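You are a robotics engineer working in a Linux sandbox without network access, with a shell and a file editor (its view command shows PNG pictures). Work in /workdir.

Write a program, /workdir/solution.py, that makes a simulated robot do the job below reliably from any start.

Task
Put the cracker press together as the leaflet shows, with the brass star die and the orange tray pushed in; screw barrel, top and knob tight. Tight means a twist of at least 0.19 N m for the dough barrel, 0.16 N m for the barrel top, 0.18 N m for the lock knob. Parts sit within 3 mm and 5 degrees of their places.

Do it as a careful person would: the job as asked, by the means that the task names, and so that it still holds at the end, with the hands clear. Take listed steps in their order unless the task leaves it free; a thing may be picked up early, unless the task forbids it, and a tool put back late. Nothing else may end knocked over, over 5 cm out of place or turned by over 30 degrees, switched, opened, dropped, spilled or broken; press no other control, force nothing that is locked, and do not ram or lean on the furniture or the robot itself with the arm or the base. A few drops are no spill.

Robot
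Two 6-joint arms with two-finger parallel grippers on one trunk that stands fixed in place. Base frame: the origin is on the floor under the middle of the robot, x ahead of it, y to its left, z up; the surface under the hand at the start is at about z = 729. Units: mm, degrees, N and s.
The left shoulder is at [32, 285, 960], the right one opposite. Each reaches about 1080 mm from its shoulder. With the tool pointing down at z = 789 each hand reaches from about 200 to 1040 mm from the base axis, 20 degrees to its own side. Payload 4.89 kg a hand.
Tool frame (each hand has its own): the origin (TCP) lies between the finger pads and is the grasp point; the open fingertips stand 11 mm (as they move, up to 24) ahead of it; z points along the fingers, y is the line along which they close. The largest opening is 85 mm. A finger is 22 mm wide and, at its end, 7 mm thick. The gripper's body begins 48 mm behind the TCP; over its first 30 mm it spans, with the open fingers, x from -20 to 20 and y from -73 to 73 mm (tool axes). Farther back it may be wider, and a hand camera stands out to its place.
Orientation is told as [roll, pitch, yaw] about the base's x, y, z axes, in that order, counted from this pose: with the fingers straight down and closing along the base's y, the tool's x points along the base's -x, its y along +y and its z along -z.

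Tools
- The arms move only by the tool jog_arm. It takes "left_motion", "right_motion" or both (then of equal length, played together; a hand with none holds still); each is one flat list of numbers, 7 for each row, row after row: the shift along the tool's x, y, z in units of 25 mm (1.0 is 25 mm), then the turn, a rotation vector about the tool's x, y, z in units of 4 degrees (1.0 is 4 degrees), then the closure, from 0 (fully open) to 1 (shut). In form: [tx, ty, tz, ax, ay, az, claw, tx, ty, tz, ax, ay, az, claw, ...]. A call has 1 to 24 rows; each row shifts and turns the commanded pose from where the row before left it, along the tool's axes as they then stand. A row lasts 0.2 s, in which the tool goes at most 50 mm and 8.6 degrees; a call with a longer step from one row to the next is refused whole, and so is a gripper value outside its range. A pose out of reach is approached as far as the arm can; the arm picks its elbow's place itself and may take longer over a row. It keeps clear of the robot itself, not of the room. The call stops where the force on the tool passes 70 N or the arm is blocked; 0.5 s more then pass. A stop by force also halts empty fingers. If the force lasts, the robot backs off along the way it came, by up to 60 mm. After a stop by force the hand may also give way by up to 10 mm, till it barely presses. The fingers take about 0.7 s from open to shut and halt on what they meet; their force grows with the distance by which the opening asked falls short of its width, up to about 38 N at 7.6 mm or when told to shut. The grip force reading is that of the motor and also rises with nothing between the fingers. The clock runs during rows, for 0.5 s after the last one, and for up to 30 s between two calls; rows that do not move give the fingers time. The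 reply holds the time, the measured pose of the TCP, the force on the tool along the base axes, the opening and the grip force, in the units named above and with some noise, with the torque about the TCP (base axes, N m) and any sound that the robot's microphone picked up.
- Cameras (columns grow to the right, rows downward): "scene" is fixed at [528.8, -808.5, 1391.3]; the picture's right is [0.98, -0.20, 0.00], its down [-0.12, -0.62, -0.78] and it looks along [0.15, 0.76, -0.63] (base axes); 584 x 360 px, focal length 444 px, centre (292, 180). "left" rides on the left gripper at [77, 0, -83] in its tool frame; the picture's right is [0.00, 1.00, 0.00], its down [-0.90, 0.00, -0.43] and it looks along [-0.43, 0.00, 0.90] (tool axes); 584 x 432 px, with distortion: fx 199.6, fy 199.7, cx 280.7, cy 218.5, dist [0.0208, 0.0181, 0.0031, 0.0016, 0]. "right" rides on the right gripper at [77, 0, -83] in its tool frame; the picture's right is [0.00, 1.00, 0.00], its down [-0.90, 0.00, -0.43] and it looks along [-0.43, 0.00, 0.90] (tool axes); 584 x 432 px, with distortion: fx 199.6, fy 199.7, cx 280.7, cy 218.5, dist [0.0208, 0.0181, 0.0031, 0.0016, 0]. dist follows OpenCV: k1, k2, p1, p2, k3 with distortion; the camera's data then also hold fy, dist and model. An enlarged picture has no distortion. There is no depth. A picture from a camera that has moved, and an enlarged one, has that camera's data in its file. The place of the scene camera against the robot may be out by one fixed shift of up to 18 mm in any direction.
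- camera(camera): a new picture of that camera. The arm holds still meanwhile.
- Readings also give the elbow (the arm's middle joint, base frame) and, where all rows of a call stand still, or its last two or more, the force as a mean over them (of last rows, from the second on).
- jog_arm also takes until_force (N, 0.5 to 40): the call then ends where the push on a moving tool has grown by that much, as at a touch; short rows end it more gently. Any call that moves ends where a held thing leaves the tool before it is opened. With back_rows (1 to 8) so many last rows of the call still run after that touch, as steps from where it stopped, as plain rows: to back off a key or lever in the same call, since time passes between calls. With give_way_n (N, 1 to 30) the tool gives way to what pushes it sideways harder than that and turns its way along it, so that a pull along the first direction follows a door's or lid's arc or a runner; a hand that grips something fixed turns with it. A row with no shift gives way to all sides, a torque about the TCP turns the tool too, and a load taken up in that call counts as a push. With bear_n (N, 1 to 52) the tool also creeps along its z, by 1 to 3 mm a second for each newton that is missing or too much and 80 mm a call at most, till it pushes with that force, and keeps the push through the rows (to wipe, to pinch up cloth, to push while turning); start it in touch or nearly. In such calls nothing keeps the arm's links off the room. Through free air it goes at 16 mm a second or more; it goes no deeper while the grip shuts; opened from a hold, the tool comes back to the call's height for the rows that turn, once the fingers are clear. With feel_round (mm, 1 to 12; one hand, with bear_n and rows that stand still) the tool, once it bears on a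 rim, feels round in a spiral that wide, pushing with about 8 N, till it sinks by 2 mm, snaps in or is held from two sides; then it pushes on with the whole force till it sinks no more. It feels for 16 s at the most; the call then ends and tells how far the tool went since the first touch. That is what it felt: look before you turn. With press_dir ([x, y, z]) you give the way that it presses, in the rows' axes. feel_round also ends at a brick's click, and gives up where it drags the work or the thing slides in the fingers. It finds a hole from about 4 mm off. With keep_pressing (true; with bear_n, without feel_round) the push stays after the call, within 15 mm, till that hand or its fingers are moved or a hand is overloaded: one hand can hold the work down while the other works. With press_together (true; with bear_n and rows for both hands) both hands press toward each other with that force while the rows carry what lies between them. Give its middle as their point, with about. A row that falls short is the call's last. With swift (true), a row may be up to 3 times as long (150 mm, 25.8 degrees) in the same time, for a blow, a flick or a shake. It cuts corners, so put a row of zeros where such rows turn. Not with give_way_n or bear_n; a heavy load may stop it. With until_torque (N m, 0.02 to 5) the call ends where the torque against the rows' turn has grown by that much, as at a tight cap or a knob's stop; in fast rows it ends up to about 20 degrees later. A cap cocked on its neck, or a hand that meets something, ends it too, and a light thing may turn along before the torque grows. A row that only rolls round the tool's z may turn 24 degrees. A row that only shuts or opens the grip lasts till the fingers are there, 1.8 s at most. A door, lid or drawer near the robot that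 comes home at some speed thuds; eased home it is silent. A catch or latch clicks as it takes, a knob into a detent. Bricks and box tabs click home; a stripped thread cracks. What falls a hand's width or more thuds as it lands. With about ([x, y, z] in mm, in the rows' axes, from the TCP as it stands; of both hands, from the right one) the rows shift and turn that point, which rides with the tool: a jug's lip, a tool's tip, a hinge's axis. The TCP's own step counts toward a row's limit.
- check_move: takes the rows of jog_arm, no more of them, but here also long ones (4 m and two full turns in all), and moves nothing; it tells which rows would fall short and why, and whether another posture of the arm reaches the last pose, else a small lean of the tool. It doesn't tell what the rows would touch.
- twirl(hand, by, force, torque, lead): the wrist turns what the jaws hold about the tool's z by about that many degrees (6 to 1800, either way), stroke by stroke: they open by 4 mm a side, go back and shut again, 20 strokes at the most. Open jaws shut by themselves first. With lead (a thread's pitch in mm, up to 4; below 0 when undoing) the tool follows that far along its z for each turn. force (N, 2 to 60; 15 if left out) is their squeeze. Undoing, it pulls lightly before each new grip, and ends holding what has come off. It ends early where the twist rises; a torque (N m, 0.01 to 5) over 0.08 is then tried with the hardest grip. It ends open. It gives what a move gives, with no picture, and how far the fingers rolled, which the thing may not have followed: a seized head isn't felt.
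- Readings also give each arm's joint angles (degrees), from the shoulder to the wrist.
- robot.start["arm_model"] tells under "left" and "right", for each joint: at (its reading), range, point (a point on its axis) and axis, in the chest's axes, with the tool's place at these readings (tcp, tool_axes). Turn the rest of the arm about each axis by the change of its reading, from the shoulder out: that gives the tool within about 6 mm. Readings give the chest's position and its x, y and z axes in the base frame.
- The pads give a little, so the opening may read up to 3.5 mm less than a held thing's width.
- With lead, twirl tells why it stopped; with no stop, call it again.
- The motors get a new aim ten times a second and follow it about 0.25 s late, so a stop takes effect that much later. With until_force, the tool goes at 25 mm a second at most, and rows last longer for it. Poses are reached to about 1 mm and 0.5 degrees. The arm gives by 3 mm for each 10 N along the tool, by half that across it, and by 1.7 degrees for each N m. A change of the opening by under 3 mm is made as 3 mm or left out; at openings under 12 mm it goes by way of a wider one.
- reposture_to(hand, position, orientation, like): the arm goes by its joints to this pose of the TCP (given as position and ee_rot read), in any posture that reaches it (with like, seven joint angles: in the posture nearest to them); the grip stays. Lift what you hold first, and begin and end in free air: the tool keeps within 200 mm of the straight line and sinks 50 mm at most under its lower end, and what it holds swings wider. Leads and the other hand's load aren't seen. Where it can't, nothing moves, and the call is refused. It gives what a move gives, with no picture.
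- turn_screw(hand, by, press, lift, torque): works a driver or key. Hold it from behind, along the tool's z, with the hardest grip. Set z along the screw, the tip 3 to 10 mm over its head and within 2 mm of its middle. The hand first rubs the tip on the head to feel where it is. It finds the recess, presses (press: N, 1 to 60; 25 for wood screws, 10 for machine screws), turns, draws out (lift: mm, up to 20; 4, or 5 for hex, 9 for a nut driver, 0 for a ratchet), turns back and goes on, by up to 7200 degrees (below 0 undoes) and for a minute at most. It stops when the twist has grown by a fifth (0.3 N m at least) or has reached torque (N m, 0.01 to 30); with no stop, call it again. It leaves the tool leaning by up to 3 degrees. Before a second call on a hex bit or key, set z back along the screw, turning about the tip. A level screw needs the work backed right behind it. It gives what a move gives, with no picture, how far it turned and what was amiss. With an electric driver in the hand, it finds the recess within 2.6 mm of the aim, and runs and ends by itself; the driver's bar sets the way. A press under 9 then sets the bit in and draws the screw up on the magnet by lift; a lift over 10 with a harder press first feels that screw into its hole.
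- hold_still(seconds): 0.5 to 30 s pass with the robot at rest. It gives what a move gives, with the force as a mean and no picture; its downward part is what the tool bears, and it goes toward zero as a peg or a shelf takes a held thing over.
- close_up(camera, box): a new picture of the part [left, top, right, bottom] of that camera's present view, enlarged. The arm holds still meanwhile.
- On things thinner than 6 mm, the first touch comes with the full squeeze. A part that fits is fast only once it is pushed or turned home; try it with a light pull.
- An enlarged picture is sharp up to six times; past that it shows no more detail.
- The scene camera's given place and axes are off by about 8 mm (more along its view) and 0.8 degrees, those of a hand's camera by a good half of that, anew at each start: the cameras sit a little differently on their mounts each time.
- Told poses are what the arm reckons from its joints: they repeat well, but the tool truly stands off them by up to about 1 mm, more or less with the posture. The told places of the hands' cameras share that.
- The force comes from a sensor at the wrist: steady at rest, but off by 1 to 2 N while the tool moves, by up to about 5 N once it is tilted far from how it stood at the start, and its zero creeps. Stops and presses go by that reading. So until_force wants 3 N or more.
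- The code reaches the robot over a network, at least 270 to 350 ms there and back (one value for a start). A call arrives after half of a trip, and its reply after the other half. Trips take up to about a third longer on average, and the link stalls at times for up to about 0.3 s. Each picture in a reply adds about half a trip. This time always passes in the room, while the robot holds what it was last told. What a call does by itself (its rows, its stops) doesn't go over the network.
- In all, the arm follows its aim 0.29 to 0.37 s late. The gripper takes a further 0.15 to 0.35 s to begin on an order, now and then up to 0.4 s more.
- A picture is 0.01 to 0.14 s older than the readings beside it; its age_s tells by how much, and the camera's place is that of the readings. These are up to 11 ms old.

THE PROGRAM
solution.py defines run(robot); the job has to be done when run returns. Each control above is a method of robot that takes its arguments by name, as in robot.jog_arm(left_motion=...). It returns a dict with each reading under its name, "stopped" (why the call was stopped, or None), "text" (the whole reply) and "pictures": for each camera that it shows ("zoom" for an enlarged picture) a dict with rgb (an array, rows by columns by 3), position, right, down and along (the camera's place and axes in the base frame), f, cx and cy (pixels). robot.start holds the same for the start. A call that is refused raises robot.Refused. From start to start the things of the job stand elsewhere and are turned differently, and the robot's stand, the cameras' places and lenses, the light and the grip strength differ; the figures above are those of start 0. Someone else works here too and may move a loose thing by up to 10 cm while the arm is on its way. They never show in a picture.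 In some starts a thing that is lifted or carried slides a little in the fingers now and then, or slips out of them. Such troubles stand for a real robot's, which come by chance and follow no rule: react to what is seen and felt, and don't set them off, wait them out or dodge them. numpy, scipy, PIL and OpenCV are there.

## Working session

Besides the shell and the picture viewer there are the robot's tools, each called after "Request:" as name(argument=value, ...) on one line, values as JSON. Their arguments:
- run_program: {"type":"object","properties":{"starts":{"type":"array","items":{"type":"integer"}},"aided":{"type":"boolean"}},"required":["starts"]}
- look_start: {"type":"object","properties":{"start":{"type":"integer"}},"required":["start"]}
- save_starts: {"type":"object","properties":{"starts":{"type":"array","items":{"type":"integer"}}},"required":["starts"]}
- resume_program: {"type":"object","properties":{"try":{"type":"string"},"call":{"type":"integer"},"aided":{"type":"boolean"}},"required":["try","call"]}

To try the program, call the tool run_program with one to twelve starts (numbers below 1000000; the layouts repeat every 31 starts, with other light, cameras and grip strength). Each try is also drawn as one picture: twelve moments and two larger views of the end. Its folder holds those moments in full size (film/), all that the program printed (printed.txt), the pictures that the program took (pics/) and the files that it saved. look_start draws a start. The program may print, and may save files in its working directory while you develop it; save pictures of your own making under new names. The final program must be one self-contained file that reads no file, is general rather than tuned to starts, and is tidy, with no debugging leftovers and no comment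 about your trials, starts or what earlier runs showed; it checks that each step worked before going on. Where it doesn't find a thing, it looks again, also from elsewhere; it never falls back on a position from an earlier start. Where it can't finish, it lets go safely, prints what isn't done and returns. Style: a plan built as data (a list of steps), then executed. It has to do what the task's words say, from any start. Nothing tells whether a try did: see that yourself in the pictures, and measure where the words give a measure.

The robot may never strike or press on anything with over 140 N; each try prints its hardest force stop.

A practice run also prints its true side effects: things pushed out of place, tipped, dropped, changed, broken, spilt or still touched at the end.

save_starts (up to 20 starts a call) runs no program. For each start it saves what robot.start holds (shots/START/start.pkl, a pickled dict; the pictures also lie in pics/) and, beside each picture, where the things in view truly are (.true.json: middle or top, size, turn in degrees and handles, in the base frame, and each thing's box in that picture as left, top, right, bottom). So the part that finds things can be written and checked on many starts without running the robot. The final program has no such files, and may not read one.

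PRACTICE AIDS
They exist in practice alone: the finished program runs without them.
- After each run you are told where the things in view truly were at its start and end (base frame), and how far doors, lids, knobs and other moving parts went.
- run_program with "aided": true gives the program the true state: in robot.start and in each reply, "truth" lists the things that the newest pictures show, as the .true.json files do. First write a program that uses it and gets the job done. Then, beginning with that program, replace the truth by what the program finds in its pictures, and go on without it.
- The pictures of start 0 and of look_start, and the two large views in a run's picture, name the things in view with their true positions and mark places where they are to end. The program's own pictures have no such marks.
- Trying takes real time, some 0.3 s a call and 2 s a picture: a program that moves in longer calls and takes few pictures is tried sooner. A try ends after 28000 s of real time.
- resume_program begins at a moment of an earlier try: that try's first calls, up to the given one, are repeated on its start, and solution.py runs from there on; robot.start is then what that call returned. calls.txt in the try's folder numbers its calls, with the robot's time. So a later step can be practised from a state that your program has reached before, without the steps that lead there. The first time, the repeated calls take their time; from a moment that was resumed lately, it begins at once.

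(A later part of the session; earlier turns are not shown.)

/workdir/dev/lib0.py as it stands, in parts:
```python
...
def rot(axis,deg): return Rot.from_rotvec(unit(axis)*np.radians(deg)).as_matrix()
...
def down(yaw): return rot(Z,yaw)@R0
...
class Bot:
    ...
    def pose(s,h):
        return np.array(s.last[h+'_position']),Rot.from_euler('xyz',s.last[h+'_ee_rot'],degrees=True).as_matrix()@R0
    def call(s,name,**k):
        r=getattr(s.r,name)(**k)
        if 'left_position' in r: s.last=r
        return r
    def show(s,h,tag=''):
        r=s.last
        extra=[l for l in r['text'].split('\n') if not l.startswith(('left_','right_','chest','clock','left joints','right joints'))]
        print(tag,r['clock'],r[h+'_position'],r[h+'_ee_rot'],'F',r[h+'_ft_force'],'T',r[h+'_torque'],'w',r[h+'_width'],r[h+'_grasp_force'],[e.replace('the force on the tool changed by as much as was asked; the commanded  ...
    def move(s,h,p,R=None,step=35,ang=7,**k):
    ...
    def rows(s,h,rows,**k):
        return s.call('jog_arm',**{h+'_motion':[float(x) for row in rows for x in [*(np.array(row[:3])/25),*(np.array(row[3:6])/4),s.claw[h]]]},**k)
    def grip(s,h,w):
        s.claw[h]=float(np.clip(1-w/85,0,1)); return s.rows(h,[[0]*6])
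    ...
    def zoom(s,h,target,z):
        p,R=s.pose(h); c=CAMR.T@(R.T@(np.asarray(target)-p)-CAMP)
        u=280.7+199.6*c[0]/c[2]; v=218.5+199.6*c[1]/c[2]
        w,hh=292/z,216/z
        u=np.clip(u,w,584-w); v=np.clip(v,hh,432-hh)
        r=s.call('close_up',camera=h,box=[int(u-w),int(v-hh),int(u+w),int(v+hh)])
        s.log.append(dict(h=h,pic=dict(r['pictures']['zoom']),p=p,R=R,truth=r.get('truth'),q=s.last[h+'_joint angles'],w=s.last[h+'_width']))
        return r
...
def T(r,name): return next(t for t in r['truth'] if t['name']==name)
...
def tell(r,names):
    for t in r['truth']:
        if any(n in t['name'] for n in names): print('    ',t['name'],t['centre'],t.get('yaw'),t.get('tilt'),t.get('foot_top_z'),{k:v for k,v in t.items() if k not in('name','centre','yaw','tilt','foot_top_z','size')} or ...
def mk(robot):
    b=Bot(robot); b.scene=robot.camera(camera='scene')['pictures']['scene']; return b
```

Request:
resume_program(try="013_start14", call=191, aided=true)

```text
start 14: the program ran to its end; ended at 707 s after 56 calls; force stops 0; side effects: none; picture: runs/015_start14/film.png
truly, at the start (base frame, mm): press stand middle [749.0, -15.0, 782.0], turned 165.0 degrees; catch tray middle [912.0, 297.0, 753.0], turned -103.0 degrees; star die middle [750.0, 109.0, 750.0], turned 4.0 degrees; plunger middle [809.0, 168.0, 809.0], turned -87.0 degrees; plunger handle middle [623.0, -249.0, 752.0], turned -110.0 degrees; dough barrel middle [847.0, -308.0, 765.0], turned 99.0 degrees; barrel top middle [758.0, -322.0, 755.0], turned 132.0 degrees; lock knob middle [604.0, -156.0, 752.0], turned -140.0 degrees; brown mailer left inner wall middle [659.0, -537.0, 737.0], turned to 0.0 degrees (shut 90.0, open 0.0); brown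 mailer left wall top middle [656.0, -566.0, 737.0], turned to 0.0 degrees (shut 90.0, open 0.0); press parts board middle [720.0, -222.0, 740.0], turned -92.0 degrees; ribbon die middle [736.0, 244.0, 750.0], turned -62.0 degrees; brown mailer left outer wall middle [652.0, -596.0, 737.0], turned to 0.0 degrees (shut 90.0, open 0.0); brown mailer left front ear middle [566.0, -590.0, 737.0], turned to -0.0 degrees (shut 90.0, open 0.0); brown mailer left back ear middle [738.0, -608.0, 737.0], turned to 0.0 degrees (shut 90.0, open 0.0); press parts board middle [829.0, 204.0, 740.0], turned -87.0 degrees
truly, at the end (base frame, mm): press stand middle [749.0, -15.0, 782.0], turned 165.0 degrees; catch tray middle [750.0, -16.0, 757.0], turned 165.0 degrees; plunger middle [744.0, -34.0, 902.0], turned -114.0 degrees; plunger handle middle [744.0, -34.0, 949.0], turned 164.0 degrees; dough barrel middle [744.0, -35.0, 867.0], turned -27.0 degrees; barrel top middle [744.0, -35.0, 916.0], turned 129.0 degrees; lock knob middle [744.0, -34.0, 965.0], turned -157.0 degrees; press parts board middle [720.0, -222.0, 740.0], turned -92.0 degrees; press parts board middle [829.0, 204.0, 740.0], turned -87.0 degrees; ribbon die middle [736.0, 244.0, 750.0], turned -62.0 degrees; press leaflet middle [1093.0, -114.0, 868.0], turned -92.0 degrees
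truly, parts that move: brown mailer left inner wall turns from 90 (shut) to 0 (open) degrees: 0 at the start, 0 to 0 on the way, 0 at the end; brown mailer left wall top turns from 90 (shut) to 0 (open) degrees: 0 at the start, 0 to 0 on the way, 0 at the end; brown mailer left outer wall turns from 90 (shut) to 0 (open) degrees: 0 at the start, 0 to 0 on the way, 0 at the end; brown mailer left front ear turns from 90 (shut) to 0 (open) degrees: -0 at the start, -0 to -0 on the way, -0 at the end; brown mailer left back ear turns from 90 (shut) to 0 (open) degrees: 0 at the start, 0 to 0 on the way, 0 at the end
lock knob 645.8 [744.4, -34.9, 983.5] [0.1, 0.0, 59.8] F [-0.1, 0.4, 0.8] T [-0.05, -0.01, 0.0] w 45.6 0.1 
40.5 0.12 [165.0, -155.0] 
20.2 0.15 [165.0, -155.0] 
0.4 0.24 [165.0, -156.0] 
-19.7 0.14 [165.0, -156.0] 
-39.7 0.14 [165.0, -156.0] 
-59.6 0.27 [165.0, -157.0] 
-79.9 0.09 [165.0, -157.0] 
-99.8 0.15 [165.0, -157.0] 
-119.5 0.26 [165.0, -158.0] 
-139.8 0.07 [165.0, -157.0] 
lock knob 682.3 [744.8, -36.9, 982.8] [0.1, 0.0, -156.0] F [-0.6, 0.9, 0.6] T [-0.11, -0.08, -0.02] w 45.6 0.0 
-155.9 -0.06 [165.0, -157.0] 
-155.9 -0.06 [165.0, -157.0] 
-156.1 0.09 [165.0, -158.0] 
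-156.2 0.04 [165.0, -158.0] 
-156.2 0.05 [165.0, -158.0] 
-156.5 0.06 [165.0, -158.0] 
-156.5 0.05 [165.0, -158.0] 
-156.5 0.0 [165.0, -158.0] 
-156.6 -0.04 [165.0, -158.0] 
-156.8 0.02 [165.0, -158.0] 
[165.0, -157.0]
```

```bash
cd /workdir; cat > dev/e10.py <<'EOF'
def run(robot):
    b=mk(robot); h='right'; L='left'; b.claw[L]=1; b.call('hold_still',seconds=.5)
    o=np.array([744.4,-34.3,735.6])
    def steps(n,step,names=('plunger','plunger handle','lock knob')):
        for i in range(n):
            r=b.rows(h,[[0,0,0,0,0,step/2]]*2+[[0]*6]*2); t=r[h+'_torque'][2]; snd=[l for l in r['text'].split('\n') if 'sound' in l or 'crack' in l]
            r=b.zoom(h,b.pose(h)[0]-[0,0,30],1.5); print(b.last[h+'_ee_rot'][2],t,b.last[L+'_torque'][2],b.last[h+'_width'],[(t['yaw']) for t in r['truth'] if t['name'] in names],snd or '')
    b.move(h,o+[0,0,247.5],down(100)); b.grip(h,0); b.show(h)
    steps(12,3); print('loosen'); steps(10,-3); print('again'); steps(30,4)
EOF
cat dev/lib0.py dev/e10.py > solution.py
```

```text
(no output)
```

Request:
resume_program(try="013_start14", call=191, aided=true)

```text
start 14: the program ran to its end; ended at 763 s after 108 calls; force stops 0; side effects: press handle is still touched; press knob is still touched; picture: runs/016_start14/film.png
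truly, at the start (base frame, mm): press stand middle [749.0, -15.0, 782.0], turned 165.0 degrees; catch tray middle [912.0, 297.0, 753.0], turned -103.0 degrees; star die middle [750.0, 109.0, 750.0], turned 4.0 degrees; plunger middle [809.0, 168.0, 809.0], turned -87.0 degrees; plunger handle middle [623.0, -249.0, 752.0], turned -110.0 degrees; dough barrel middle [847.0, -308.0, 765.0], turned 99.0 degrees; barrel top middle [758.0, -322.0, 755.0], turned 132.0 degrees; lock knob middle [604.0, -156.0, 752.0], turned -140.0 degrees; brown mailer left inner wall middle [659.0, -537.0, 737.0], turned to 0.0 degrees (shut 90.0, open 0.0); brown mailer left wall top middle [656.0, -566.0, 737.0], turned to 0.0 degrees (shut 90.0, open 0.0); press parts board middle [720.0, -222.0, 740.0], turned -92.0 degrees; ribbon die middle [736.0, 244.0, 750.0], turned -62.0 degrees; brown mailer left outer wall middle [652.0, -596.0, 737.0], turned to 0.0 degrees (shut 90.0, open 0.0); brown mailer left front ear middle [566.0, -590.0, 737.0], turned to -0.0 degrees (shut 90.0, open 0.0); brown mailer left back ear middle [738.0, -608.0, 737.0], turned to 0.0 degrees (shut 90.0, open 0.0); press parts board middle [829.0, 204.0, 740.0], turned -87.0 degrees
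truly, at the end (base frame, mm): press stand middle [749.0, -15.0, 782.0], turned 165.0 degrees; catch tray middle [750.0, -16.0, 757.0], turned 165.0 degrees; plunger middle [744.0, -35.0, 902.0], turned -114.0 degrees; plunger handle middle [744.0, -35.0, 949.0], turned 163.0 degrees; dough barrel middle [744.0, -34.0, 867.0], turned -27.0 degrees; barrel top middle [744.0, -34.0, 916.0], turned 129.0 degrees; lock knob middle [744.0, -35.0, 965.0], turned -160.0 degrees; press parts board middle [720.0, -222.0, 740.0], turned -92.0 degrees; ribbon die middle [736.0, 244.0, 750.0], turned -62.0 degrees; press parts board middle [829.0, 204.0, 740.0], turned -87.0 degrees; press leaflet middle [1093.0, -114.0, 868.0], turned -92.0 degrees
truly, parts that move: brown mailer left inner wall turns from 90 (shut) to 0 (open) degrees: 0 at the start, 0 to 0 on the way, 0 at the end; brown mailer left wall top turns from 90 (shut) to 0 (open) degrees: 0 at the start, 0 to 0 on the way, 0 at the end; brown mailer left outer wall turns from 90 (shut) to 0 (open) degrees: 0 at the start, 0 to 0 on the way, 0 at the end; brown mailer left front ear turns from 90 (shut) to 0 (open) degrees: -0 at the start, -0 to -0 on the way, -0 at the end; brown mailer left back ear turns from 90 (shut) to 0 (open) degrees: 0 at the start, 0 to 0 on the way, 0 at the end
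 644.4 [744.4, -34.7, 983.1] [0.0, 0.0, 100.0] F [-0.8, 0.6, 2.0] T [-0.17, 0.22, 0.02] w 27.2 24.1 
97.4 0.31 -0.01 27.2 [-114.0, 163.0, -155.0] 
94.4 0.32 -0.01 27.6 [-115.0, 163.0, -156.0] 
91.3 0.21 0.09 27.6 [-115.0, 163.0, -156.0] 
88.2 0.2 0.1 28.0 [-115.0, 163.0, -156.0] 
85.1 0.21 0.13 28.0 [-114.0, 163.0, -157.0] 
82.3 0.17 0.14 28.0 [-114.0, 163.0, -157.0] 
79.3 0.06 0.21 28.0 [-114.0, 163.0, -157.0] 
76.3 0.08 0.18 27.6 [-114.0, 163.0, -157.0] 
73.2 0.04 0.22 27.6 [-114.0, 163.0, -157.0] 
70.2 0.05 0.23 27.2 [-114.0, 163.0, -157.0] 
67.4 0.23 0.05 27.2 [-114.0, 163.0, -157.0] 
64.3 0.26 0.05 27.2 [-115.0, 163.0, -158.0] 
loosen
66.6 -0.16 0.34 27.2 [-114.0, 164.0, -157.0] 
69.3 -0.21 0.38 27.2 [-114.0, 164.0, -156.0] 
72.4 -0.32 0.49 27.2 [-113.0, 165.0, -155.0] 
75.3 -0.32 0.48 27.2 [-113.0, 165.0, -153.0] 
78.4 -0.27 0.4 27.2 [-113.0, 165.0, -150.0] 
81.6 -0.18 0.36 27.2 [-113.0, 165.0, -147.0] 
84.3 -0.18 0.33 27.2 [-113.0, 165.0, -144.0] 
87.5 -0.19 0.34 27.2 [-113.0, 165.0, -141.0] 
90.7 -0.14 0.37 27.2 [-113.0, 165.0, -138.0] 
93.7 -0.09 0.28 27.2 [-113.0, 165.0, -135.0] 
again
90.1 0.14 0.11 27.2 [-113.0, 164.0, -136.0] 
86.4 0.16 0.12 27.2 [-114.0, 164.0, -139.0] 
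82.1 0.21 0.03 27.2 [-114.0, 164.0, -143.0] 
78.4 0.28 -0.01 27.2 [-114.0, 163.0, -146.0] 
74.2 0.16 0.11 27.2 [-114.0, 163.0, -149.0] 
70.3 0.27 0.06 27.2 [-115.0, 163.0, -152.0] 
66.5 0.3 0.08 27.6 [-115.0, 163.0, -155.0] 
62.4 0.23 0.12 27.6 [-115.0, 163.0, -155.0] 
58.3 0.23 0.12 28.0 [-115.0, 163.0, -155.0] 
54.1 0.15 0.15 28.0 [-115.0, 163.0, -155.0] 
50.1 0.11 0.22 28.0 [-114.0, 163.0, -156.0] 
46.2 0.09 0.22 27.6 [-114.0, 163.0, -155.0] 
42.1 0.06 0.22 27.2 [-114.0, 163.0, -155.0] 
38.3 0.18 0.12 27.2 [-114.0, 163.0, -156.0] 
34.6 0.3 0.01 27.6 [-115.0, 163.0, -156.0] 
30.2 0.24 0.09 27.6 [-115.0, 163.0, -157.0] 
26.2 0.18 0.14 28.0 [-115.0, 163.0, -157.0] 
22.1 0.17 0.07 28.0 [-115.0, 163.0, -157.0] 
18.3 0.15 0.13 28.0 [-114.0, 163.0, -157.0] 
14.1 0.1 0.15 27.6 [-114.0, 163.0, -157.0] 
9.9 0.11 0.22 27.2 [-114.0, 163.0, -157.0] 
6.2 0.23 0.07 27.2 [-115.0, 163.0, -158.0] 
2.5 0.33 0.02 27.6 [-115.0, 163.0, -158.0] 
-1.4 0.26 0.09 27.6 [-115.0, 163.0, -159.0] 
-5.9 0.21 0.1 28.0 [-114.0, 163.0, -159.0] 
-9.7 0.2 0.12 28.0 [-115.0, 163.0, -159.0] 
-13.6 0.13 0.18 28.0 [-114.0, 163.0, -159.0] 
-18.0 0.07 0.19 27.6 [-114.0, 163.0, -159.0] 
-22.0 0.09 0.18 27.2 [-114.0, 163.0, -159.0] 
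-25.6 0.18 0.07 27.2 [-114.0, 163.0, -160.0]
```

```bash
cd /workdir; cat > dev/e10.py <<'EOF'
def run(robot):
    b=mk(robot); h='right'; L='left'; b.claw[L]=1; b.call('hold_still',seconds=.5)
    o=np.array([744.4,-34.3,735.6])
    def steps(n,step,names=('plunger','plunger handle','lock knob')):
        for i in range(n):
            r=b.rows(h,[[0,0,0,0,0,step/2]]*2+[[0]*6]*2); t=r[h+'_torque'][2]; snd=[l for l in r['text'].split('\n') if 'sound' in l or 'crack' in l]
            r=b.zoom(h,b.pose(h)[0]-[0,0,30],1.5); print(b.last[h+'_ee_rot'][2],t,b.last[L+'_torque'][2],b.last[h+'_width'],[(t['yaw']) for t in r['truth'] if t['name'] in names],snd or '')
    b.move(h,o+[0,0,247.5],down(100)); b.zoom(L,o+[0,0,213],6); b.grip(L,29); b.call('hold_still',seconds=2); b.zoom(L,o+[0,0,213],6); b.grip(h,0); b.show(h); b.show(L)
    steps(40,5)
EOF
cat dev/lib0.py dev/e10.py > solution.py
```

```text
(no output)
```

Request:
resume_program(try="013_start14", call=191, aided=true)

```text
start 14: the program ran to its end; ended at 741 s after 88 calls; force stops 0; side effects: press handle is still touched; press knob is still touched; picture: runs/017_start14/film.png
truly, at the start (base frame, mm): press stand middle [749.0, -15.0, 782.0], turned 165.0 degrees; catch tray middle [912.0, 297.0, 753.0], turned -103.0 degrees; star die middle [750.0, 109.0, 750.0], turned 4.0 degrees; plunger middle [809.0, 168.0, 809.0], turned -87.0 degrees; plunger handle middle [623.0, -249.0, 752.0], turned -110.0 degrees; dough barrel middle [847.0, -308.0, 765.0], turned 99.0 degrees; barrel top middle [758.0, -322.0, 755.0], turned 132.0 degrees; lock knob middle [604.0, -156.0, 752.0], turned -140.0 degrees; brown mailer left inner wall middle [659.0, -537.0, 737.0],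 turned to 0.0 degrees (shut 90.0, open 0.0); brown mailer left wall top middle [656.0, -566.0, 737.0], turned to 0.0 degrees (shut 90.0, open 0.0); press parts board middle [720.0, -222.0, 740.0], turned -92.0 degrees; ribbon die middle [736.0, 244.0, 750.0], turned -62.0 degrees; brown mailer left outer wall middle [652.0, -596.0, 737.0], turned to 0.0 degrees (shut 90.0, open 0.0); brown mailer left front ear middle [566.0, -590.0, 737.0], turned to -0.0 degrees (shut 90.0, open 0.0); brown mailer left back ear middle [738.0, -608.0, 737.0], turned to 0.0 degrees (shut 90.0, open 0.0); press parts board middle [829.0, 204.0, 740.0], turned -87.0 degrees
truly, at the end (base frame, mm): press stand middle [749.0, -15.0, 782.0], turned 165.0 degrees; catch tray middle [750.0, -16.0, 757.0], turned 165.0 degrees; plunger middle [744.0, -35.0, 902.0], turned -121.0 degrees; plunger handle middle [744.0, -36.0, 949.0], turned 158.0 degrees; dough barrel middle [744.0, -35.0, 867.0], turned -27.0 degrees; barrel top middle [744.0, -35.0, 916.0], turned 129.0 degrees; lock knob middle [744.0, -36.0, 965.0], turned 79.0 degrees; press parts board middle [720.0, -222.0, 740.0], turned -92.0 degrees; ribbon die middle [736.0, 244.0, 750.0], turned -62.0 degrees; press parts board middle [829.0, 204.0, 740.0], turned -87.0 degrees; press leaflet middle [1093.0, -114.0, 868.0], turned -92.0 degrees
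truly, parts that move: brown mailer left inner wall turns from 90 (shut) to 0 (open) degrees: 0 at the start, 0 to 0 on the way, 0 at the end; brown mailer left wall top turns from 90 (shut) to 0 (open) degrees: 0 at the start, 0 to 0 on the way, 0 at the end; brown mailer left outer wall turns from 90 (shut) to 0 (open) degrees: 0 at the start, 0 to 0 on the way, 0 at the end; brown mailer left front ear turns from 90 (shut) to 0 (open) degrees: -0 at the start, -0 to -0 on the way, -0 at the end; brown mailer left back ear turns from 90 (shut) to 0 (open) degrees: 0 at the start, 0 to 0 on the way, 0 at the end
 649.6 [744.6, -34.7, 983.1] [0.0, 0.0, 99.9] F [0.2, 1.1, 1.2] T [-0.14, 0.02, -0.01] w 27.2 23.4 
 649.6 [684.4, -17.1, 960.4] [-0.1, -60.0, -16.0] F [-0.2, -2.2, 0.6] T [0.21, 0.03, 0.26] w 29.2 0.1 
95.2 0.08 0.24 27.2 [-117.0, 160.0, -159.0] 
90.2 0.09 0.26 27.2 [-118.0, 160.0, -164.0] 
85.0 0.1 0.26 27.2 [-118.0, 160.0, -169.0] 
80.1 0.1 0.22 27.2 [-118.0, 160.0, -174.0] 
75.1 0.1 0.28 27.2 [-118.0, 160.0, -179.0] 
70.2 0.14 0.28 27.2 [-118.0, 160.0, 176.0] 
65.2 0.14 0.26 27.2 [-118.0, 160.0, 171.0] 
60.2 0.14 0.29 27.2 [-118.0, 160.0, 166.0] 
55.2 0.16 0.3 27.2 [-119.0, 160.0, 161.0] 
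50.0 0.19 0.28 27.2 [-119.0, 160.0, 156.0] 
45.3 0.18 0.3 27.2 [-119.0, 159.0, 151.0] 
40.2 0.18 0.3 27.2 [-119.0, 159.0, 146.0] 
35.3 0.19 0.28 27.2 [-119.0, 159.0, 141.0] 
30.1 0.22 0.25 27.2 [-119.0, 159.0, 136.0] 
25.2 0.22 0.29 27.2 [-119.0, 159.0, 131.0] 
20.3 0.25 0.29 27.2 [-120.0, 159.0, 126.0] 
15.4 0.27 0.27 27.2 [-120.0, 159.0, 122.0] 
10.3 0.26 0.3 27.2 [-120.0, 159.0, 117.0] 
5.6 0.27 0.28 27.2 [-120.0, 159.0, 112.0] 
0.4 0.27 0.25 27.2 [-120.0, 158.0, 107.0] 
-4.5 0.3 0.3 27.2 [-121.0, 158.0, 103.0] 
-9.7 0.3 0.3 27.2 [-121.0, 158.0, 98.0] 
-14.5 0.33 0.3 27.2 [-121.0, 158.0, 93.0] 
-19.5 0.32 0.31 27.2 [-121.0, 158.0, 88.0] 
-24.5 0.36 0.3 27.6 [-121.0, 158.0, 84.0] 
-29.7 0.26 0.27 27.6 [-120.0, 159.0, 84.0] 
-34.7 0.24 0.28 28.0 [-120.0, 159.0, 85.0] 
-40.0 0.15 0.31 28.0 [-119.0, 160.0, 85.0] 
-45.0 0.04 0.21 27.6 [-118.0, 161.0, 86.0] 
-49.8 0.17 0.26 27.2 [-119.0, 160.0, 84.0] 
-54.6 0.29 0.29 27.2 [-121.0, 158.0, 82.0] 
-59.8 0.29 0.23 27.6 [-121.0, 158.0, 82.0] 
-64.6 0.25 0.23 28.0 [-121.0, 158.0, 82.0] 
-69.5 0.21 0.25 28.0 [-120.0, 159.0, 82.0] 
-74.9 0.11 0.25 27.6 [-120.0, 160.0, 83.0] 
-79.9 0.08 0.24 27.2 [-119.0, 160.0, 83.0] 
-84.6 0.23 0.27 27.2 [-121.0, 158.0, 81.0] 
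-89.5 0.34 0.22 27.6 [-122.0, 158.0, 80.0] 
-94.7 0.26 0.27 27.6 [-121.0, 158.0, 79.0] 
-99.7 0.21 0.25 28.0 [-121.0, 158.0, 79.0]
```

```bash
cd /workdir; cat > dev/e10.py <<'EOF'
def run(robot):
    b=mk(robot); h='right'; L='left'; b.claw[L]=1; b.call('hold_still',seconds=.5)
    o=np.array([744.4,-34.3,735.6]); names=('plunger','plunger handle','lock knob')
    def rep(tag=''):
        r=b.zoom(h,b.pose(h)[0]-[0,0,30],1.5); print(tag,b.last[h+'_ee_rot'][2],b.last[h+'_torque'][2],b.last[h+'_ft_force'][2],b.last[h+'_position'][2],[(t['yaw']) for t in r['truth'] if t['name'] in names])
    def steps(n,step,**k):
        for i in range(n):
            r=b.rows(h,[[0,0,0,0,0,step/2]]*2+[[0]*6]*2,**k); rep()
    def spin(a):
        p,R=b.pose(L); Q=rot(Z,a); b.move(L,o+Q@(p-o),Q@R,step=2,ang=1); rep('spin')
    b.move(h,o+[0,0,248.5],down(60)); b.grip(L,28); b.grip(h,0)
    steps(3,-15); spin(-4); spin(-4); spin(-2)
    steps(14,10)
EOF
cat dev/lib0.py dev/e10.py > solution.py
```

```text
(no output)
```

Request:
resume_program(try="013_start14", call=191, aided=true)

```text
start 14: the program ran to its end; ended at 690 s after 45 calls; force stops 0; side effects: press handle is still touched; press knob is still touched; picture: runs/018_start14/film.png
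truly, at the start (base frame, mm): press stand middle [749.0, -15.0, 782.0], turned 165.0 degrees; catch tray middle [912.0, 297.0, 753.0], turned -103.0 degrees; star die middle [750.0, 109.0, 750.0], turned 4.0 degrees; plunger middle [809.0, 168.0, 809.0], turned -87.0 degrees; plunger handle middle [623.0, -249.0, 752.0], turned -110.0 degrees; dough barrel middle [847.0, -308.0, 765.0], turned 99.0 degrees; barrel top middle [758.0, -322.0, 755.0], turned 132.0 degrees; lock knob middle [604.0, -156.0, 752.0], turned -140.0 degrees; brown mailer left inner wall middle [659.0, -537.0, 737.0], turned to 0.0 degrees (shut 90.0, open 0.0); brown mailer left wall top middle [656.0, -566.0, 737.0], turned to 0.0 degrees (shut 90.0, open 0.0); press parts board middle [720.0, -222.0, 740.0], turned -92.0 degrees; ribbon die middle [736.0, 244.0, 750.0], turned -62.0 degrees; brown mailer left outer wall middle [652.0, -596.0, 737.0], turned to 0.0 degrees (shut 90.0, open 0.0); brown mailer left front ear middle [566.0, -590.0, 737.0], turned to -0.0 degrees (shut 90.0, open 0.0); brown mailer left back ear middle [738.0, -608.0, 737.0], turned to 0.0 degrees (shut 90.0, open 0.0); press parts board middle [829.0, 204.0, 740.0], turned -87.0 degrees
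truly, at the end (base frame, mm): press stand middle [749.0, -15.0, 782.0], turned 165.0 degrees; catch tray middle [750.0, -16.0, 757.0], turned 165.0 degrees; plunger middle [744.0, -35.0, 902.0], turned -118.0 degrees; plunger handle middle [743.0, -34.0, 949.0], turned 149.0 degrees; dough barrel middle [744.0, -34.0, 867.0], turned -27.0 degrees; barrel top middle [744.0, -34.0, 916.0], turned 129.0 degrees; lock knob middle [743.0, -34.0, 965.0], turned -158.0 degrees; press parts board middle [720.0, -222.0, 740.0], turned -92.0 degrees; ribbon die middle [736.0, 244.0, 750.0], turned -62.0 degrees; press parts board middle [829.0, 204.0, 740.0], turned -87.0 degrees; press leaflet middle [1093.0, -114.0, 868.0], turned -92.0 degrees
truly, parts that move: brown mailer left inner wall turns from 90 (shut) to 0 (open) degrees: 0 at the start, 0 to 0 on the way, 0 at the end; brown mailer left wall top turns from 90 (shut) to 0 (open) degrees: 0 at the start, 0 to 0 on the way, 0 at the end; brown mailer left outer wall turns from 90 (shut) to 0 (open) degrees: 0 at the start, 0 to 0 on the way, 0 at the end; brown mailer left front ear turns from 90 (shut) to 0 (open) degrees: -0 at the start, -0 to -0 on the way, -0 at the end; brown mailer left back ear turns from 90 (shut) to 0 (open) degrees: 0 at the start, 0 to 0 on the way, 0 at the end
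 74.9 -0.04 0.9 983.9 [-111.0, 167.0, -140.0]
 89.9 -0.08 1.0 984.0 [-110.0, 167.0, -132.0]
 104.8 -0.01 0.1 984.0 [-108.0, 167.0, -118.0]
spin 104.8 -0.01 0.5 984.0 [-108.0, 163.0, -118.0]
spin 104.8 -0.01 0.3 984.0 [-108.0, 159.0, -118.0]
spin 104.8 -0.02 0.2 984.0 [-108.0, 157.0, -118.0]
 94.9 0.06 0.4 984.0 [-115.0, 152.0, -128.0]
 85.4 0.13 0.7 984.0 [-116.0, 151.0, -138.0]
 75.4 0.23 0.5 984.0 [-117.0, 150.0, -148.0]
 65.7 0.29 1.0 983.9 [-118.0, 149.0, -154.0]
 55.2 0.21 1.0 984.0 [-117.0, 149.0, -154.0]
 45.0 0.06 0.8 984.0 [-116.0, 151.0, -153.0]
 35.4 0.32 0.8 984.1 [-119.0, 148.0, -157.0]
 25.5 0.25 0.7 984.0 [-118.0, 149.0, -157.0]
 15.3 0.12 0.8 984.0 [-117.0, 150.0, -157.0]
 5.4 0.27 0.7 984.0 [-118.0, 149.0, -158.0]
 -4.5 0.27 1.1 984.0 [-118.0, 149.0, -158.0]
 -14.9 0.12 1.3 983.8 [-116.0, 151.0, -157.0]
 -24.5 0.26 0.9 983.8 [-118.0, 149.0, -158.0]
 -34.5 0.27 1.3 983.7 [-118.0, 149.0, -158.0]
```

```bash
cd /workdir; cat > dev/e10.py <<'EOF'
def run(robot):
    b=mk(robot); h='right'; L='left'; b.claw[L]=1; b.call('hold_still',seconds=.5)
    o=np.array([744.4,-34.3,735.6]); names=('plunger','plunger handle','lock knob')
    def rep(tag=''):
        r=b.zoom(h,b.pose(h)[0]-[0,0,30],1.5); print(tag,b.last[h+'_ee_rot'][2],b.last[h+'_torque'][2],b.last[h+'_ft_force'][2],b.last[h+'_position'][2],[(t['yaw']) for t in r['truth'] if t['name'] in names])
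    def steps(n,step,**k):
        for i in range(n):
            r=b.rows(h,[[0,0,0,0,0,step/2]]*2+[[0]*6]*2,**k); rep()
    def spin(a):
        p,R=b.pose(L); Q=rot(Z,a); b.move(L,o+Q@(p-o),Q@R,step=2,ang=1); rep('spin')
    b.move(h,o+[0,0,248.5],down(60)); b.grip(L,28); b.grip(h,0)
    steps(3,-15); spin(-9)
    steps(5,10)
    b.grip(h,40); b.call('hold_still',seconds=2); b.grip(h,0); rep('regrip knob'); steps(4,5)
    b.grip(h,40); b.grip(L,34); b.call('hold_still',seconds=2); b.grip(L,28); b.grip(h,0); rep('let both go'); steps(8,8)
EOF
cat dev/lib0.py dev/e10.py > solution.py
```

```text
(no output)
```

Request:
resume_program(try="013_start14", call=191, aided=true)

```text
start 14: the program ran to its end; ended at 709 s after 57 calls; force stops 0; side effects: press handle is still touched; press knob is still touched; picture: runs/019_start14/film.png
truly, at the start (base frame, mm): press stand middle [749.0, -15.0, 782.0], turned 165.0 degrees; catch tray middle [912.0, 297.0, 753.0], turned -103.0 degrees; star die middle [750.0, 109.0, 750.0], turned 4.0 degrees; plunger middle [809.0, 168.0, 809.0], turned -87.0 degrees; plunger handle middle [623.0, -249.0, 752.0], turned -110.0 degrees; dough barrel middle [847.0, -308.0, 765.0], turned 99.0 degrees; barrel top middle [758.0, -322.0, 755.0], turned 132.0 degrees; lock knob middle [604.0, -156.0, 752.0], turned -140.0 degrees; brown mailer left inner wall middle [659.0, -537.0, 737.0], turned to 0.0 degrees (shut 90.0, open 0.0); brown mailer left wall top middle [656.0, -566.0, 737.0], turned to 0.0 degrees (shut 90.0, open 0.0); press parts board middle [720.0, -222.0, 740.0], turned -92.0 degrees; ribbon die middle [736.0, 244.0, 750.0], turned -62.0 degrees; brown mailer left outer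 wall middle [652.0, -596.0, 737.0], turned to 0.0 degrees (shut 90.0, open 0.0); brown mailer left front ear middle [566.0, -590.0, 737.0], turned to -0.0 degrees (shut 90.0, open 0.0); brown mailer left back ear middle [738.0, -608.0, 737.0], turned to 0.0 degrees (shut 90.0, open 0.0); press parts board middle [829.0, 204.0, 740.0], turned -87.0 degrees
truly, at the end (base frame, mm): press stand middle [749.0, -15.0, 782.0], turned 165.0 degrees; catch tray middle [750.0, -16.0, 757.0], turned 165.0 degrees; plunger middle [744.0, -35.0, 902.0], turned -117.0 degrees; plunger handle middle [743.0, -34.0, 949.0], turned 150.0 degrees; dough barrel middle [744.0, -34.0, 867.0], turned -27.0 degrees; barrel top middle [744.0, -34.0, 916.0], turned 129.0 degrees; lock knob middle [743.0, -35.0, 965.0], turned 137.0 degrees; press parts board middle [720.0, -222.0, 740.0], turned -92.0 degrees; ribbon die middle [736.0, 244.0, 750.0], turned -62.0 degrees; press parts board middle [829.0, 204.0, 740.0], turned -87.0 degrees; press leaflet middle [1093.0, -114.0, 868.0], turned -92.0 degrees
truly, parts that move: brown mailer left inner wall turns from 90 (shut) to 0 (open) degrees: 0 at the start, 0 to 0 on the way, 0 at the end; brown mailer left wall top turns from 90 (shut) to 0 (open) degrees: 0 at the start, 0 to 0 on the way, 0 at the end; brown mailer left outer wall turns from 90 (shut) to 0 (open) degrees: 0 at the start, 0 to 0 on the way, 0 at the end; brown mailer left front ear turns from 90 (shut) to 0 (open) degrees: -0 at the start, -0 to -0 on the way, -0 at the end; brown mailer left back ear turns from 90 (shut) to 0 (open) degrees: 0 at the start, 0 to 0 on the way, 0 at the end
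 74.9 -0.04 0.9 983.9 [-111.0, 167.0, -140.0]
 89.9 -0.08 1.0 984.0 [-110.0, 167.0, -132.0]
 104.8 -0.01 0.1 984.0 [-108.0, 167.0, -118.0]
spin 104.7 -0.01 0.7 984.0 [-108.0, 158.0, -118.0]
 95.1 0.07 0.7 984.0 [-114.0, 153.0, -128.0]
 85.0 0.14 0.5 984.0 [-115.0, 152.0, -138.0]
 75.2 0.24 1.2 984.2 [-116.0, 151.0, -148.0]
 65.4 0.25 1.6 983.9 [-117.0, 150.0, -152.0]
 55.3 0.19 1.3 983.9 [-116.0, 150.0, -152.0]
regrip knob 54.8 -0.01 1.1 984.0 [-114.0, 153.0, -150.0]
 50.3 0.09 0.3 984.0 [-115.0, 152.0, -154.0]
 45.2 0.08 1.1 984.0 [-115.0, 152.0, -159.0]
 40.3 0.09 0.6 983.9 [-115.0, 152.0, -164.0]
 35.3 0.08 0.2 983.9 [-115.0, 152.0, -169.0]
let both go 34.7 -0.02 0.6 984.0 [-114.0, 153.0, -168.0]
 27.0 0.12 0.3 983.9 [-116.0, 151.0, -176.0]
 19.3 0.13 0.7 984.0 [-116.0, 151.0, -177.0]
 11.1 0.14 1.4 984.1 [-116.0, 151.0, 175.0]
 3.3 0.15 0.6 984.0 [-116.0, 151.0, 167.0]
 -4.9 0.17 0.8 984.1 [-116.0, 151.0, 159.0]
 -12.6 0.21 1.4 984.0 [-117.0, 151.0, 152.0]
 -20.7 0.21 1.0 984.1 [-117.0, 151.0, 144.0]
 -28.8 0.23 0.6 984.0 [-117.0, 150.0, 137.0]
```

```bash
cd /workdir; cat tools/tab.py; python3 - <<'EOF'
import json,glob,numpy as np
def truth(s):
    d={}
    for f in glob.glob(f'shots/{s}/pics/*.true.json'):
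        for t in json.load(open(f))['things']:
            k=t['name']
            if 'board' in k: k+= ' L' if t['centre'][1]>0 else ' R'
            d[k]=t
    return d
B={'L':np.array([60,420]),'R':np.array([60,-420])}
for s in range(16):
    d=truth(s); t=d['press stand']; a=np.radians(t['yaw']); o=np.array(t['centre'][:2])+20*np.array([-np.sin(a),np.cos(a)])
    line=f"{s:2d} ring {o.round()} front {((t['yaw']-90+180)%360-180):5.0f} dL {np.linalg.norm(o-B['L']):.0f} dR {np.linalg.norm(o-B['R']):.0f} | "
    for n in ['catch tray','star die','plunger','dough barrel','barrel top','plunger handle','lock knob']:
        if n in d:
            c=np.array(d[n]['centre'][:2]); k=min(B,key=lambda k:np.linalg.norm(c-B[k])); line+=f"{n.split()[-1][:4]} {k}{np.linalg.norm(c-B[k]):.0f} t{d[n].get('tilt')} "
    print(line, 'leaf',d.get('press leaflet',{}).get('centre'))
EOF
```

```text
import json,glob,pickle,os
import numpy as np
def truth(s):
    d={}
    for f in glob.glob(f'shots/{s}/pics/*.true.json'):
        for t in json.load(open(f))['things']:
            n=t['name']
            if n=='press parts board': n+=str(t['centre'][1]>0)+str(t['centre'][1])
            d[n]=t
    return d
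if __name__=='__main__':
    S=sorted(int(x) for x in os.listdir('shots'))
    for n in ['press stand','catch tray','star die','ribbon die','plunger','plunger handle','dough barrel','barrel top','lock knob','press parts']:
        print(n)
        for s in S:
            for k,t in truth(s).items():
                if k==n or (n=='press parts' and k.startswith(n)): print('  ',s,t['centre'],t.get('size'),t.get('yaw'),t.get('tilt'),t.get('foot_top_z'))
    names=set()
    for s in S:
        names|=set(truth(s))
        st=pickle.load(open(f'shots/{s}/start.pkl','rb'))
        print(s,st['left_position'],st['left_ee_rot'],st['right_position'],st['right_ee_rot'],st['chest position'],st['pictures']['scene']['position'],st['pictures']['scene']['f'],st['pictures']['left']['f'])
    print([n for n in names if 'board' not in n])
 0 ring [ 871. -110.] front    96 dL 969 dR 868 | tray L871 t0 die L809 t0 plun L746 t0 barr R932 t94 top R731 t0 hand R529 t12 knob R602 t0  leaf None
 1 ring [897.  92.] front     7 dL 899 dR 981 | tray L843 t0 die L889 t0 plun L733 t0 barr R854 t100 top R725 t0 hand R757 t6 knob R909 t0  leaf None
 2 ring [868. -53.] front    -1 dL 936 dR 888 | tray L791 t0 die L836 t0 plun L971 t75 barr R713 t94 top R577 t0 hand R676 t0 knob R853 t41  leaf None
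 3 ring [831.  53.] front   -99 dL 854 dR 905 | tray L796 t0 die L699 t0 plun L795 t0 barr R833 t89 top R607 t0 hand R559 t0 knob R740 t0  leaf None
 4 ring [857.  90.] front  -159 dL 862 dR 946 | tray L810 t0 die L613 t0 plun L693 t0 barr R708 t88 top R647 t0 hand R705 t0 knob R793 t0  leaf None
 5 ring [ 796. -107.] front   -77 dL 905 dR 800 | tray L812 t9 die L727 t0 plun L929 t0 barr R522 t88 top R785 t0 hand R607 t7 knob R551 t0  leaf None
 6 ring [826. -86.] front  -176 dL 918 dR 836 | tray L872 t8 die L631 t22 plun L893 t0 barr R681 t94 top R782 t17 hand R528 t0 knob R614 t0  leaf None
 7 ring [909. -59.] front  -180 dL 975 dR 923 | tray L860 t0 die L737 t15 plun L956 t0 barr R726 t94 top R876 t0 hand R870 t0 knob R664 t0  leaf None
 8 ring [841. 216.] front   101 dL 807 dR 1007 | tray L666 t0 die L776 t23 plun L619 t97 barr L953 t88 top L654 t11 hand L780 t0 knob R712 t0  leaf None
 9 ring [754. -47.] front   170 dL 837 dR 787 | tray L810 t0 die L717 t0 plun L830 t0 barr R863 t90 top R764 t0 hand R660 t0 knob R679 t0  leaf None
10 ring [903.  33.] front  -178 dL 928 dR 957 | tray L920 t0 die L829 t0 plun L959 t0 barr R913 t94 top R761 t0 hand R694 t0 knob R722 t0  leaf None
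11 ring [863. 133.] front  -147 dL 853 dR 975 | tray L736 t0 die L759 t0 plun L914 t97 barr R842 t95 top R816 t0 hand R674 t0 knob R663 t44  leaf None
12 ring [859. 220.] front   -87 dL 824 dR 1024 | tray L812 t0 die L808 t0 plun L726 t0 barr R884 t95 top R762 t13 hand L743 t0 knob R653 t46  leaf None
13 ring [841.  66.] front  -170 dL 857 dR 920 | tray L779 t0 die L737 t0 plun L984 t97 barr R924 t98 top R875 t0 hand R755 t0 knob R818 t0  leaf None
14 ring [744. -34.] front    75 dL 821 dR 785 | tray L861 t0 die L757 t0 plun L790 t0 barr R795 t90 top R705 t0 hand R588 t0 knob R605 t0  leaf None
15 ring [ 815. -101.] front   174 dL 917 dR 819 | tray L905 t0 die L804 t0 plun L935 t0 barr R778 t94 top R850 t15 hand R594 t0 knob R686 t0  leaf None
```

```bash
cd /workdir; cat > dev/e11.py <<'EOF'
def run(robot):
    b=mk(robot); h='left'
    t=T(robot.start,'press stand'); yaw=t['yaw']; o=np.array([*t['centre'][:2],t['foot_top_z'][0]])+rot(Z,yaw)@[0,20,0]
    R=down(yaw)@rot(Y,-20); p=o+[0,0,70]
    b.move(h,p+[-30,0,100],R); b.move(h,p,R,until_force=6); b.call('hold_still',seconds=.5); b.show(h); b.grip(h,0); b.show(h)
    for i in range(8):
        b.move(h,b.pose(h)[0]+[0,0,3]); b.show(h)
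    r=b.zoom(h,o,1.5); tell(r,['stand'])
    for i in range(5):
        b.move(h,b.pose(h)[0]+[-20,0,0],step=4); b.show(h)
    r=b.zoom(h,o,1.5); tell(r,['stand'])
    for i in range(4):
        b.move(h,b.pose(h)[0],rot(Z,-10)@b.pose(h)[1],ang=2); b.show(h)
    b.move(h,b.pose(h)[0]-[0,0,24],step=2); b.show(h); b.grip(h,85); b.rows(h,[[0,0,-25,0,0,0]]*4)
    r=b.zoom(h,o,1.5); tell(r,['stand'])
EOF
cat dev/lib0.py dev/e11.py > solution.py
```

```text
(no output)
```

Request:
run_program(starts=[3], aided=true)

```text
start 3: the program ran to its end; ended at 46 s after 28 calls; force stops 0; side effects: none; picture: runs/020_start3/film.png
truly, at the start (base frame, mm): press stand middle [828.0, 33.0, 786.0], turned -9.0 degrees; catch tray middle [852.0, 342.0, 757.0], turned 155.0 degrees; star die middle [736.0, 241.0, 754.0], turned -99.0 degrees; plunger middle [822.0, 193.0, 813.0], turned 101.0 degrees; plunger handle middle [605.0, -295.0, 756.0], turned 60.0 degrees; dough barrel middle [876.0, -252.0, 769.0], turned -118.0 degrees; barrel top middle [612.0, -168.0, 759.0], turned -108.0 degrees; lock knob middle [791.0, -304.0, 756.0], turned -9.0 degrees; press parts board middle [726.0, -237.0, 744.0], turned -87.0 degrees; ribbon die middle [676.0, 313.0, 754.0], turned -68.0 degrees; brown mailer left inner wall middle [695.0, -507.0, 741.0], turned to 0.0 degrees (shut 90.0, open 0.0); brown mailer left wall top middle [696.0, -536.0, 741.0], turned to 0.0 degrees (shut 90.0, open 0.0); press parts board middle [764.0, 264.0, 744.0], turned -93.0 degrees; brown mailer left outer wall middle [696.0, -566.0, 741.0], turned to 0.0 degrees (shut 90.0, open 0.0); brown mailer left front ear middle [609.0, -570.0, 741.0], turned to -0.0 degrees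 (shut 90.0, open 0.0); brown mailer left back ear middle [782.0, -569.0, 741.0], turned to 0.0 degrees (shut 90.0, open 0.0)
truly, at the end (base frame, mm): press stand middle [886.0, -40.0, 786.0], turned -10.0 degrees; catch tray middle [852.0, 342.0, 757.0], turned 155.0 degrees; star die middle [736.0, 241.0, 754.0], turned -99.0 degrees; plunger middle [822.0, 193.0, 813.0], turned 101.0 degrees; plunger handle middle [605.0, -295.0, 756.0], turned 60.0 degrees; dough barrel middle [876.0, -252.0, 769.0], turned -118.0 degrees; barrel top middle [612.0, -168.0, 759.0], turned -108.0 degrees; lock knob middle [791.0, -304.0, 756.0], turned -9.0 degrees; press parts board middle [764.0, 264.0, 744.0], turned -93.0 degrees; ribbon die middle [676.0, 313.0, 754.0], turned -68.0 degrees; press parts board middle [726.0, -237.0, 744.0], turned -87.0 degrees; brown mailer left inner wall middle [695.0, -507.0, 741.0], turned to 0.0 degrees (shut 90.0, open 0.0); brown mailer left wall top middle [696.0, -536.0, 741.0], turned to 0.0 degrees (shut 90.0, open 0.0); brown mailer left outer wall middle [696.0, -566.0, 741.0], turned to 0.0 degrees (shut 90.0, open 0.0); brown mailer left front ear middle [609.0, -570.0, 741.0], turned to -0.0 degrees (shut 90.0, open 0.0); brown mailer left back ear middle [782.0, -569.0, 741.0], turned to 0.0 degrees (shut 90.0, open 0.0)
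truly, parts that move: brown mailer left inner wall turns from 90 (shut) to 0 (open) degrees: 0 at the start, 0 to 0 on the way, 0 at the end; brown mailer left wall top turns from 90 (shut) to 0 (open) degrees: 0 at the start, 0 to 0 on the way, 0 at the end; brown mailer left outer wall turns from 90 (shut) to 0 (open) degrees: 0 at the start, 0 to 0 on the way, 0 at the end; brown mailer left front ear turns from 90 (shut) to 0 (open) degrees: -0 at the start, -0 to -0 on the way, -0 at the end; brown mailer left back ear turns from 90 (shut) to 0 (open) degrees: 0 at the start, 0 to 0 on the way, 0 at the end
 9.3 [826.6, 52.5, 828.1] [-0.3, -20.2, -8.8] F [0.2, 0.7, 1.3] T [-0.03, 0.03, -0.03] w 85.2 0.1 
 11.3 [826.8, 52.8, 827.5] [0.0, -20.2, -9.2] F [-0.2, -0.7, 0.8] T [0.12, 0.01, 0.0] w 0.0 30.7 
 12.4 [826.8, 53.0, 830.4] [0.0, -20.2, -9.2] F [0.4, -0.4, -0.4] T [0.08, 0.04, -0.02] w 0.0 30.2 
 13.5 [826.4, 52.9, 833.3] [0.0, -20.2, -9.2] F [0.1, 0.0, -0.2] T [0.02, 0.01, -0.04] w 0.0 30.5 
 14.7 [826.7, 53.0, 836.6] [0.0, -20.2, -9.2] F [0.4, 0.0, 0.0] T [0.02, 0.06, -0.04] w 0.0 30.4 
 15.7 [826.6, 52.8, 839.6] [0.0, -20.2, -9.2] F [-0.3, -0.5, -0.2] T [0.08, -0.05, -0.01] w 0.0 30.3 
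 16.8 [826.9, 52.9, 842.5] [0.0, -20.2, -9.2] F [0.0, 0.3, -0.3] T [-0.03, -0.02, -0.06] w 0.0 30.5 
 17.9 [826.6, 53.0, 844.8] [-0.1, -20.2, -9.2] F [-0.3, -0.5, -0.5] T [0.08, -0.06, -0.01] w 0.0 30.0 
 18.9 [826.7, 53.1, 848.1] [0.0, -20.2, -9.2] F [-0.1, -0.7, -0.4] T [0.1, -0.03, 0.0] w 0.0 30.7 
 20.0 [826.7, 53.1, 851.1] [0.0, -20.2, -9.2] F [-0.1, -0.5, -0.2] T [0.07, -0.02, -0.02] w 0.0 30.1 
     press stand [886.0, -40.0, 786.0] -10.0 0 [740.0, 832.0] 
 22.4 [806.4, 53.1, 851.3] [0.0, -20.3, -9.2] F [0.1, -0.1, -0.2] T [0.04, 0.01, -0.02] w 0.0 30.3 
 24.3 [785.8, 53.3, 851.1] [0.0, -20.3, -9.2] F [0.4, -0.4, 0.3] T [0.07, 0.06, -0.01] w 0.0 30.5 
 26.2 [766.4, 53.5, 851.8] [0.0, -20.3, -9.2] F [-0.2, -0.9, -0.3] T [0.12, -0.04, 0.01] w 0.0 30.1 
 28.1 [745.9, 53.9, 851.6] [-0.1, -20.3, -9.2] F [0.0, -0.7, 0.1] T [0.12, 0.0, 0.0] w 0.0 30.3 
 30.0 [726.3, 54.2, 851.5] [0.0, -20.3, -9.2] F [0.1, -0.6, -0.4] T [0.1, -0.01, 0.0] w 0.0 30.7 
     press stand [886.0, -40.0, 786.0] -10.0 0 [740.0, 832.0] 
 32.3 [726.1, 54.1, 851.9] [0.1, -20.3, -19.0] F [0.1, -0.6, -0.3] T [0.1, 0.0, -0.01] w 0.0 29.8 
 34.2 [726.2, 54.1, 851.9] [0.2, -20.3, -29.2] F [-0.1, -0.8, 0.3] T [0.12, 0.0, 0.0] w 0.0 30.0 
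 36.2 [726.3, 54.3, 851.9] [0.2, -20.3, -39.4] F [0.4, -0.8, -0.7] T [0.11, 0.02, 0.0] w 0.0 29.9 
 38.1 [726.0, 53.5, 852.2] [0.3, -20.3, -49.1] F [-0.2, -0.7, -1.4] T [0.06, -0.08, 0.0] w 0.0 30.2 
 41.3 [726.3, 53.6, 827.4] [0.3, -20.3, -49.1] F [0.0, -1.0, -0.5] T [0.12, -0.01, 0.02] w 0.0 30.6 
     press stand [886.0, -40.0, 786.0] -10.0 0 [740.0, 832.0]
```

```bash
cd /workdir; python3 - <<'EOF'
s=open('dev/e11.py').read()
a=s.index("    t=T(robot.start"); e=s.index("    for i in range(8)")
s=s[:a]+'''    t=T(robot.start,'press stand'); h='left'
    for dz in (200,150,100,70,45):
        yaw=t['yaw']; o=np.array([*t['centre'][:2],t['foot_top_z'][0]])+rot(Z,yaw)@[0,20,0]
        R=down(yaw)@rot(Y,-30); p=o+[0,0,80]
        b.move(h,p-R[:,2]*dz,R); r=b.zoom(h,o,1.5); t=T(r,'press stand'); print(dz,t['centre'])
    b.move(h,p,R,until_force=6); b.call('hold_still',seconds=.5); b.show(h); b.grip(h,0); b.show(h)
'''+s[e:]
open('dev/e11.py','w').write(s)
EOF
cat dev/lib0.py dev/e11.py > solution.py
```

```text
(no output)
```

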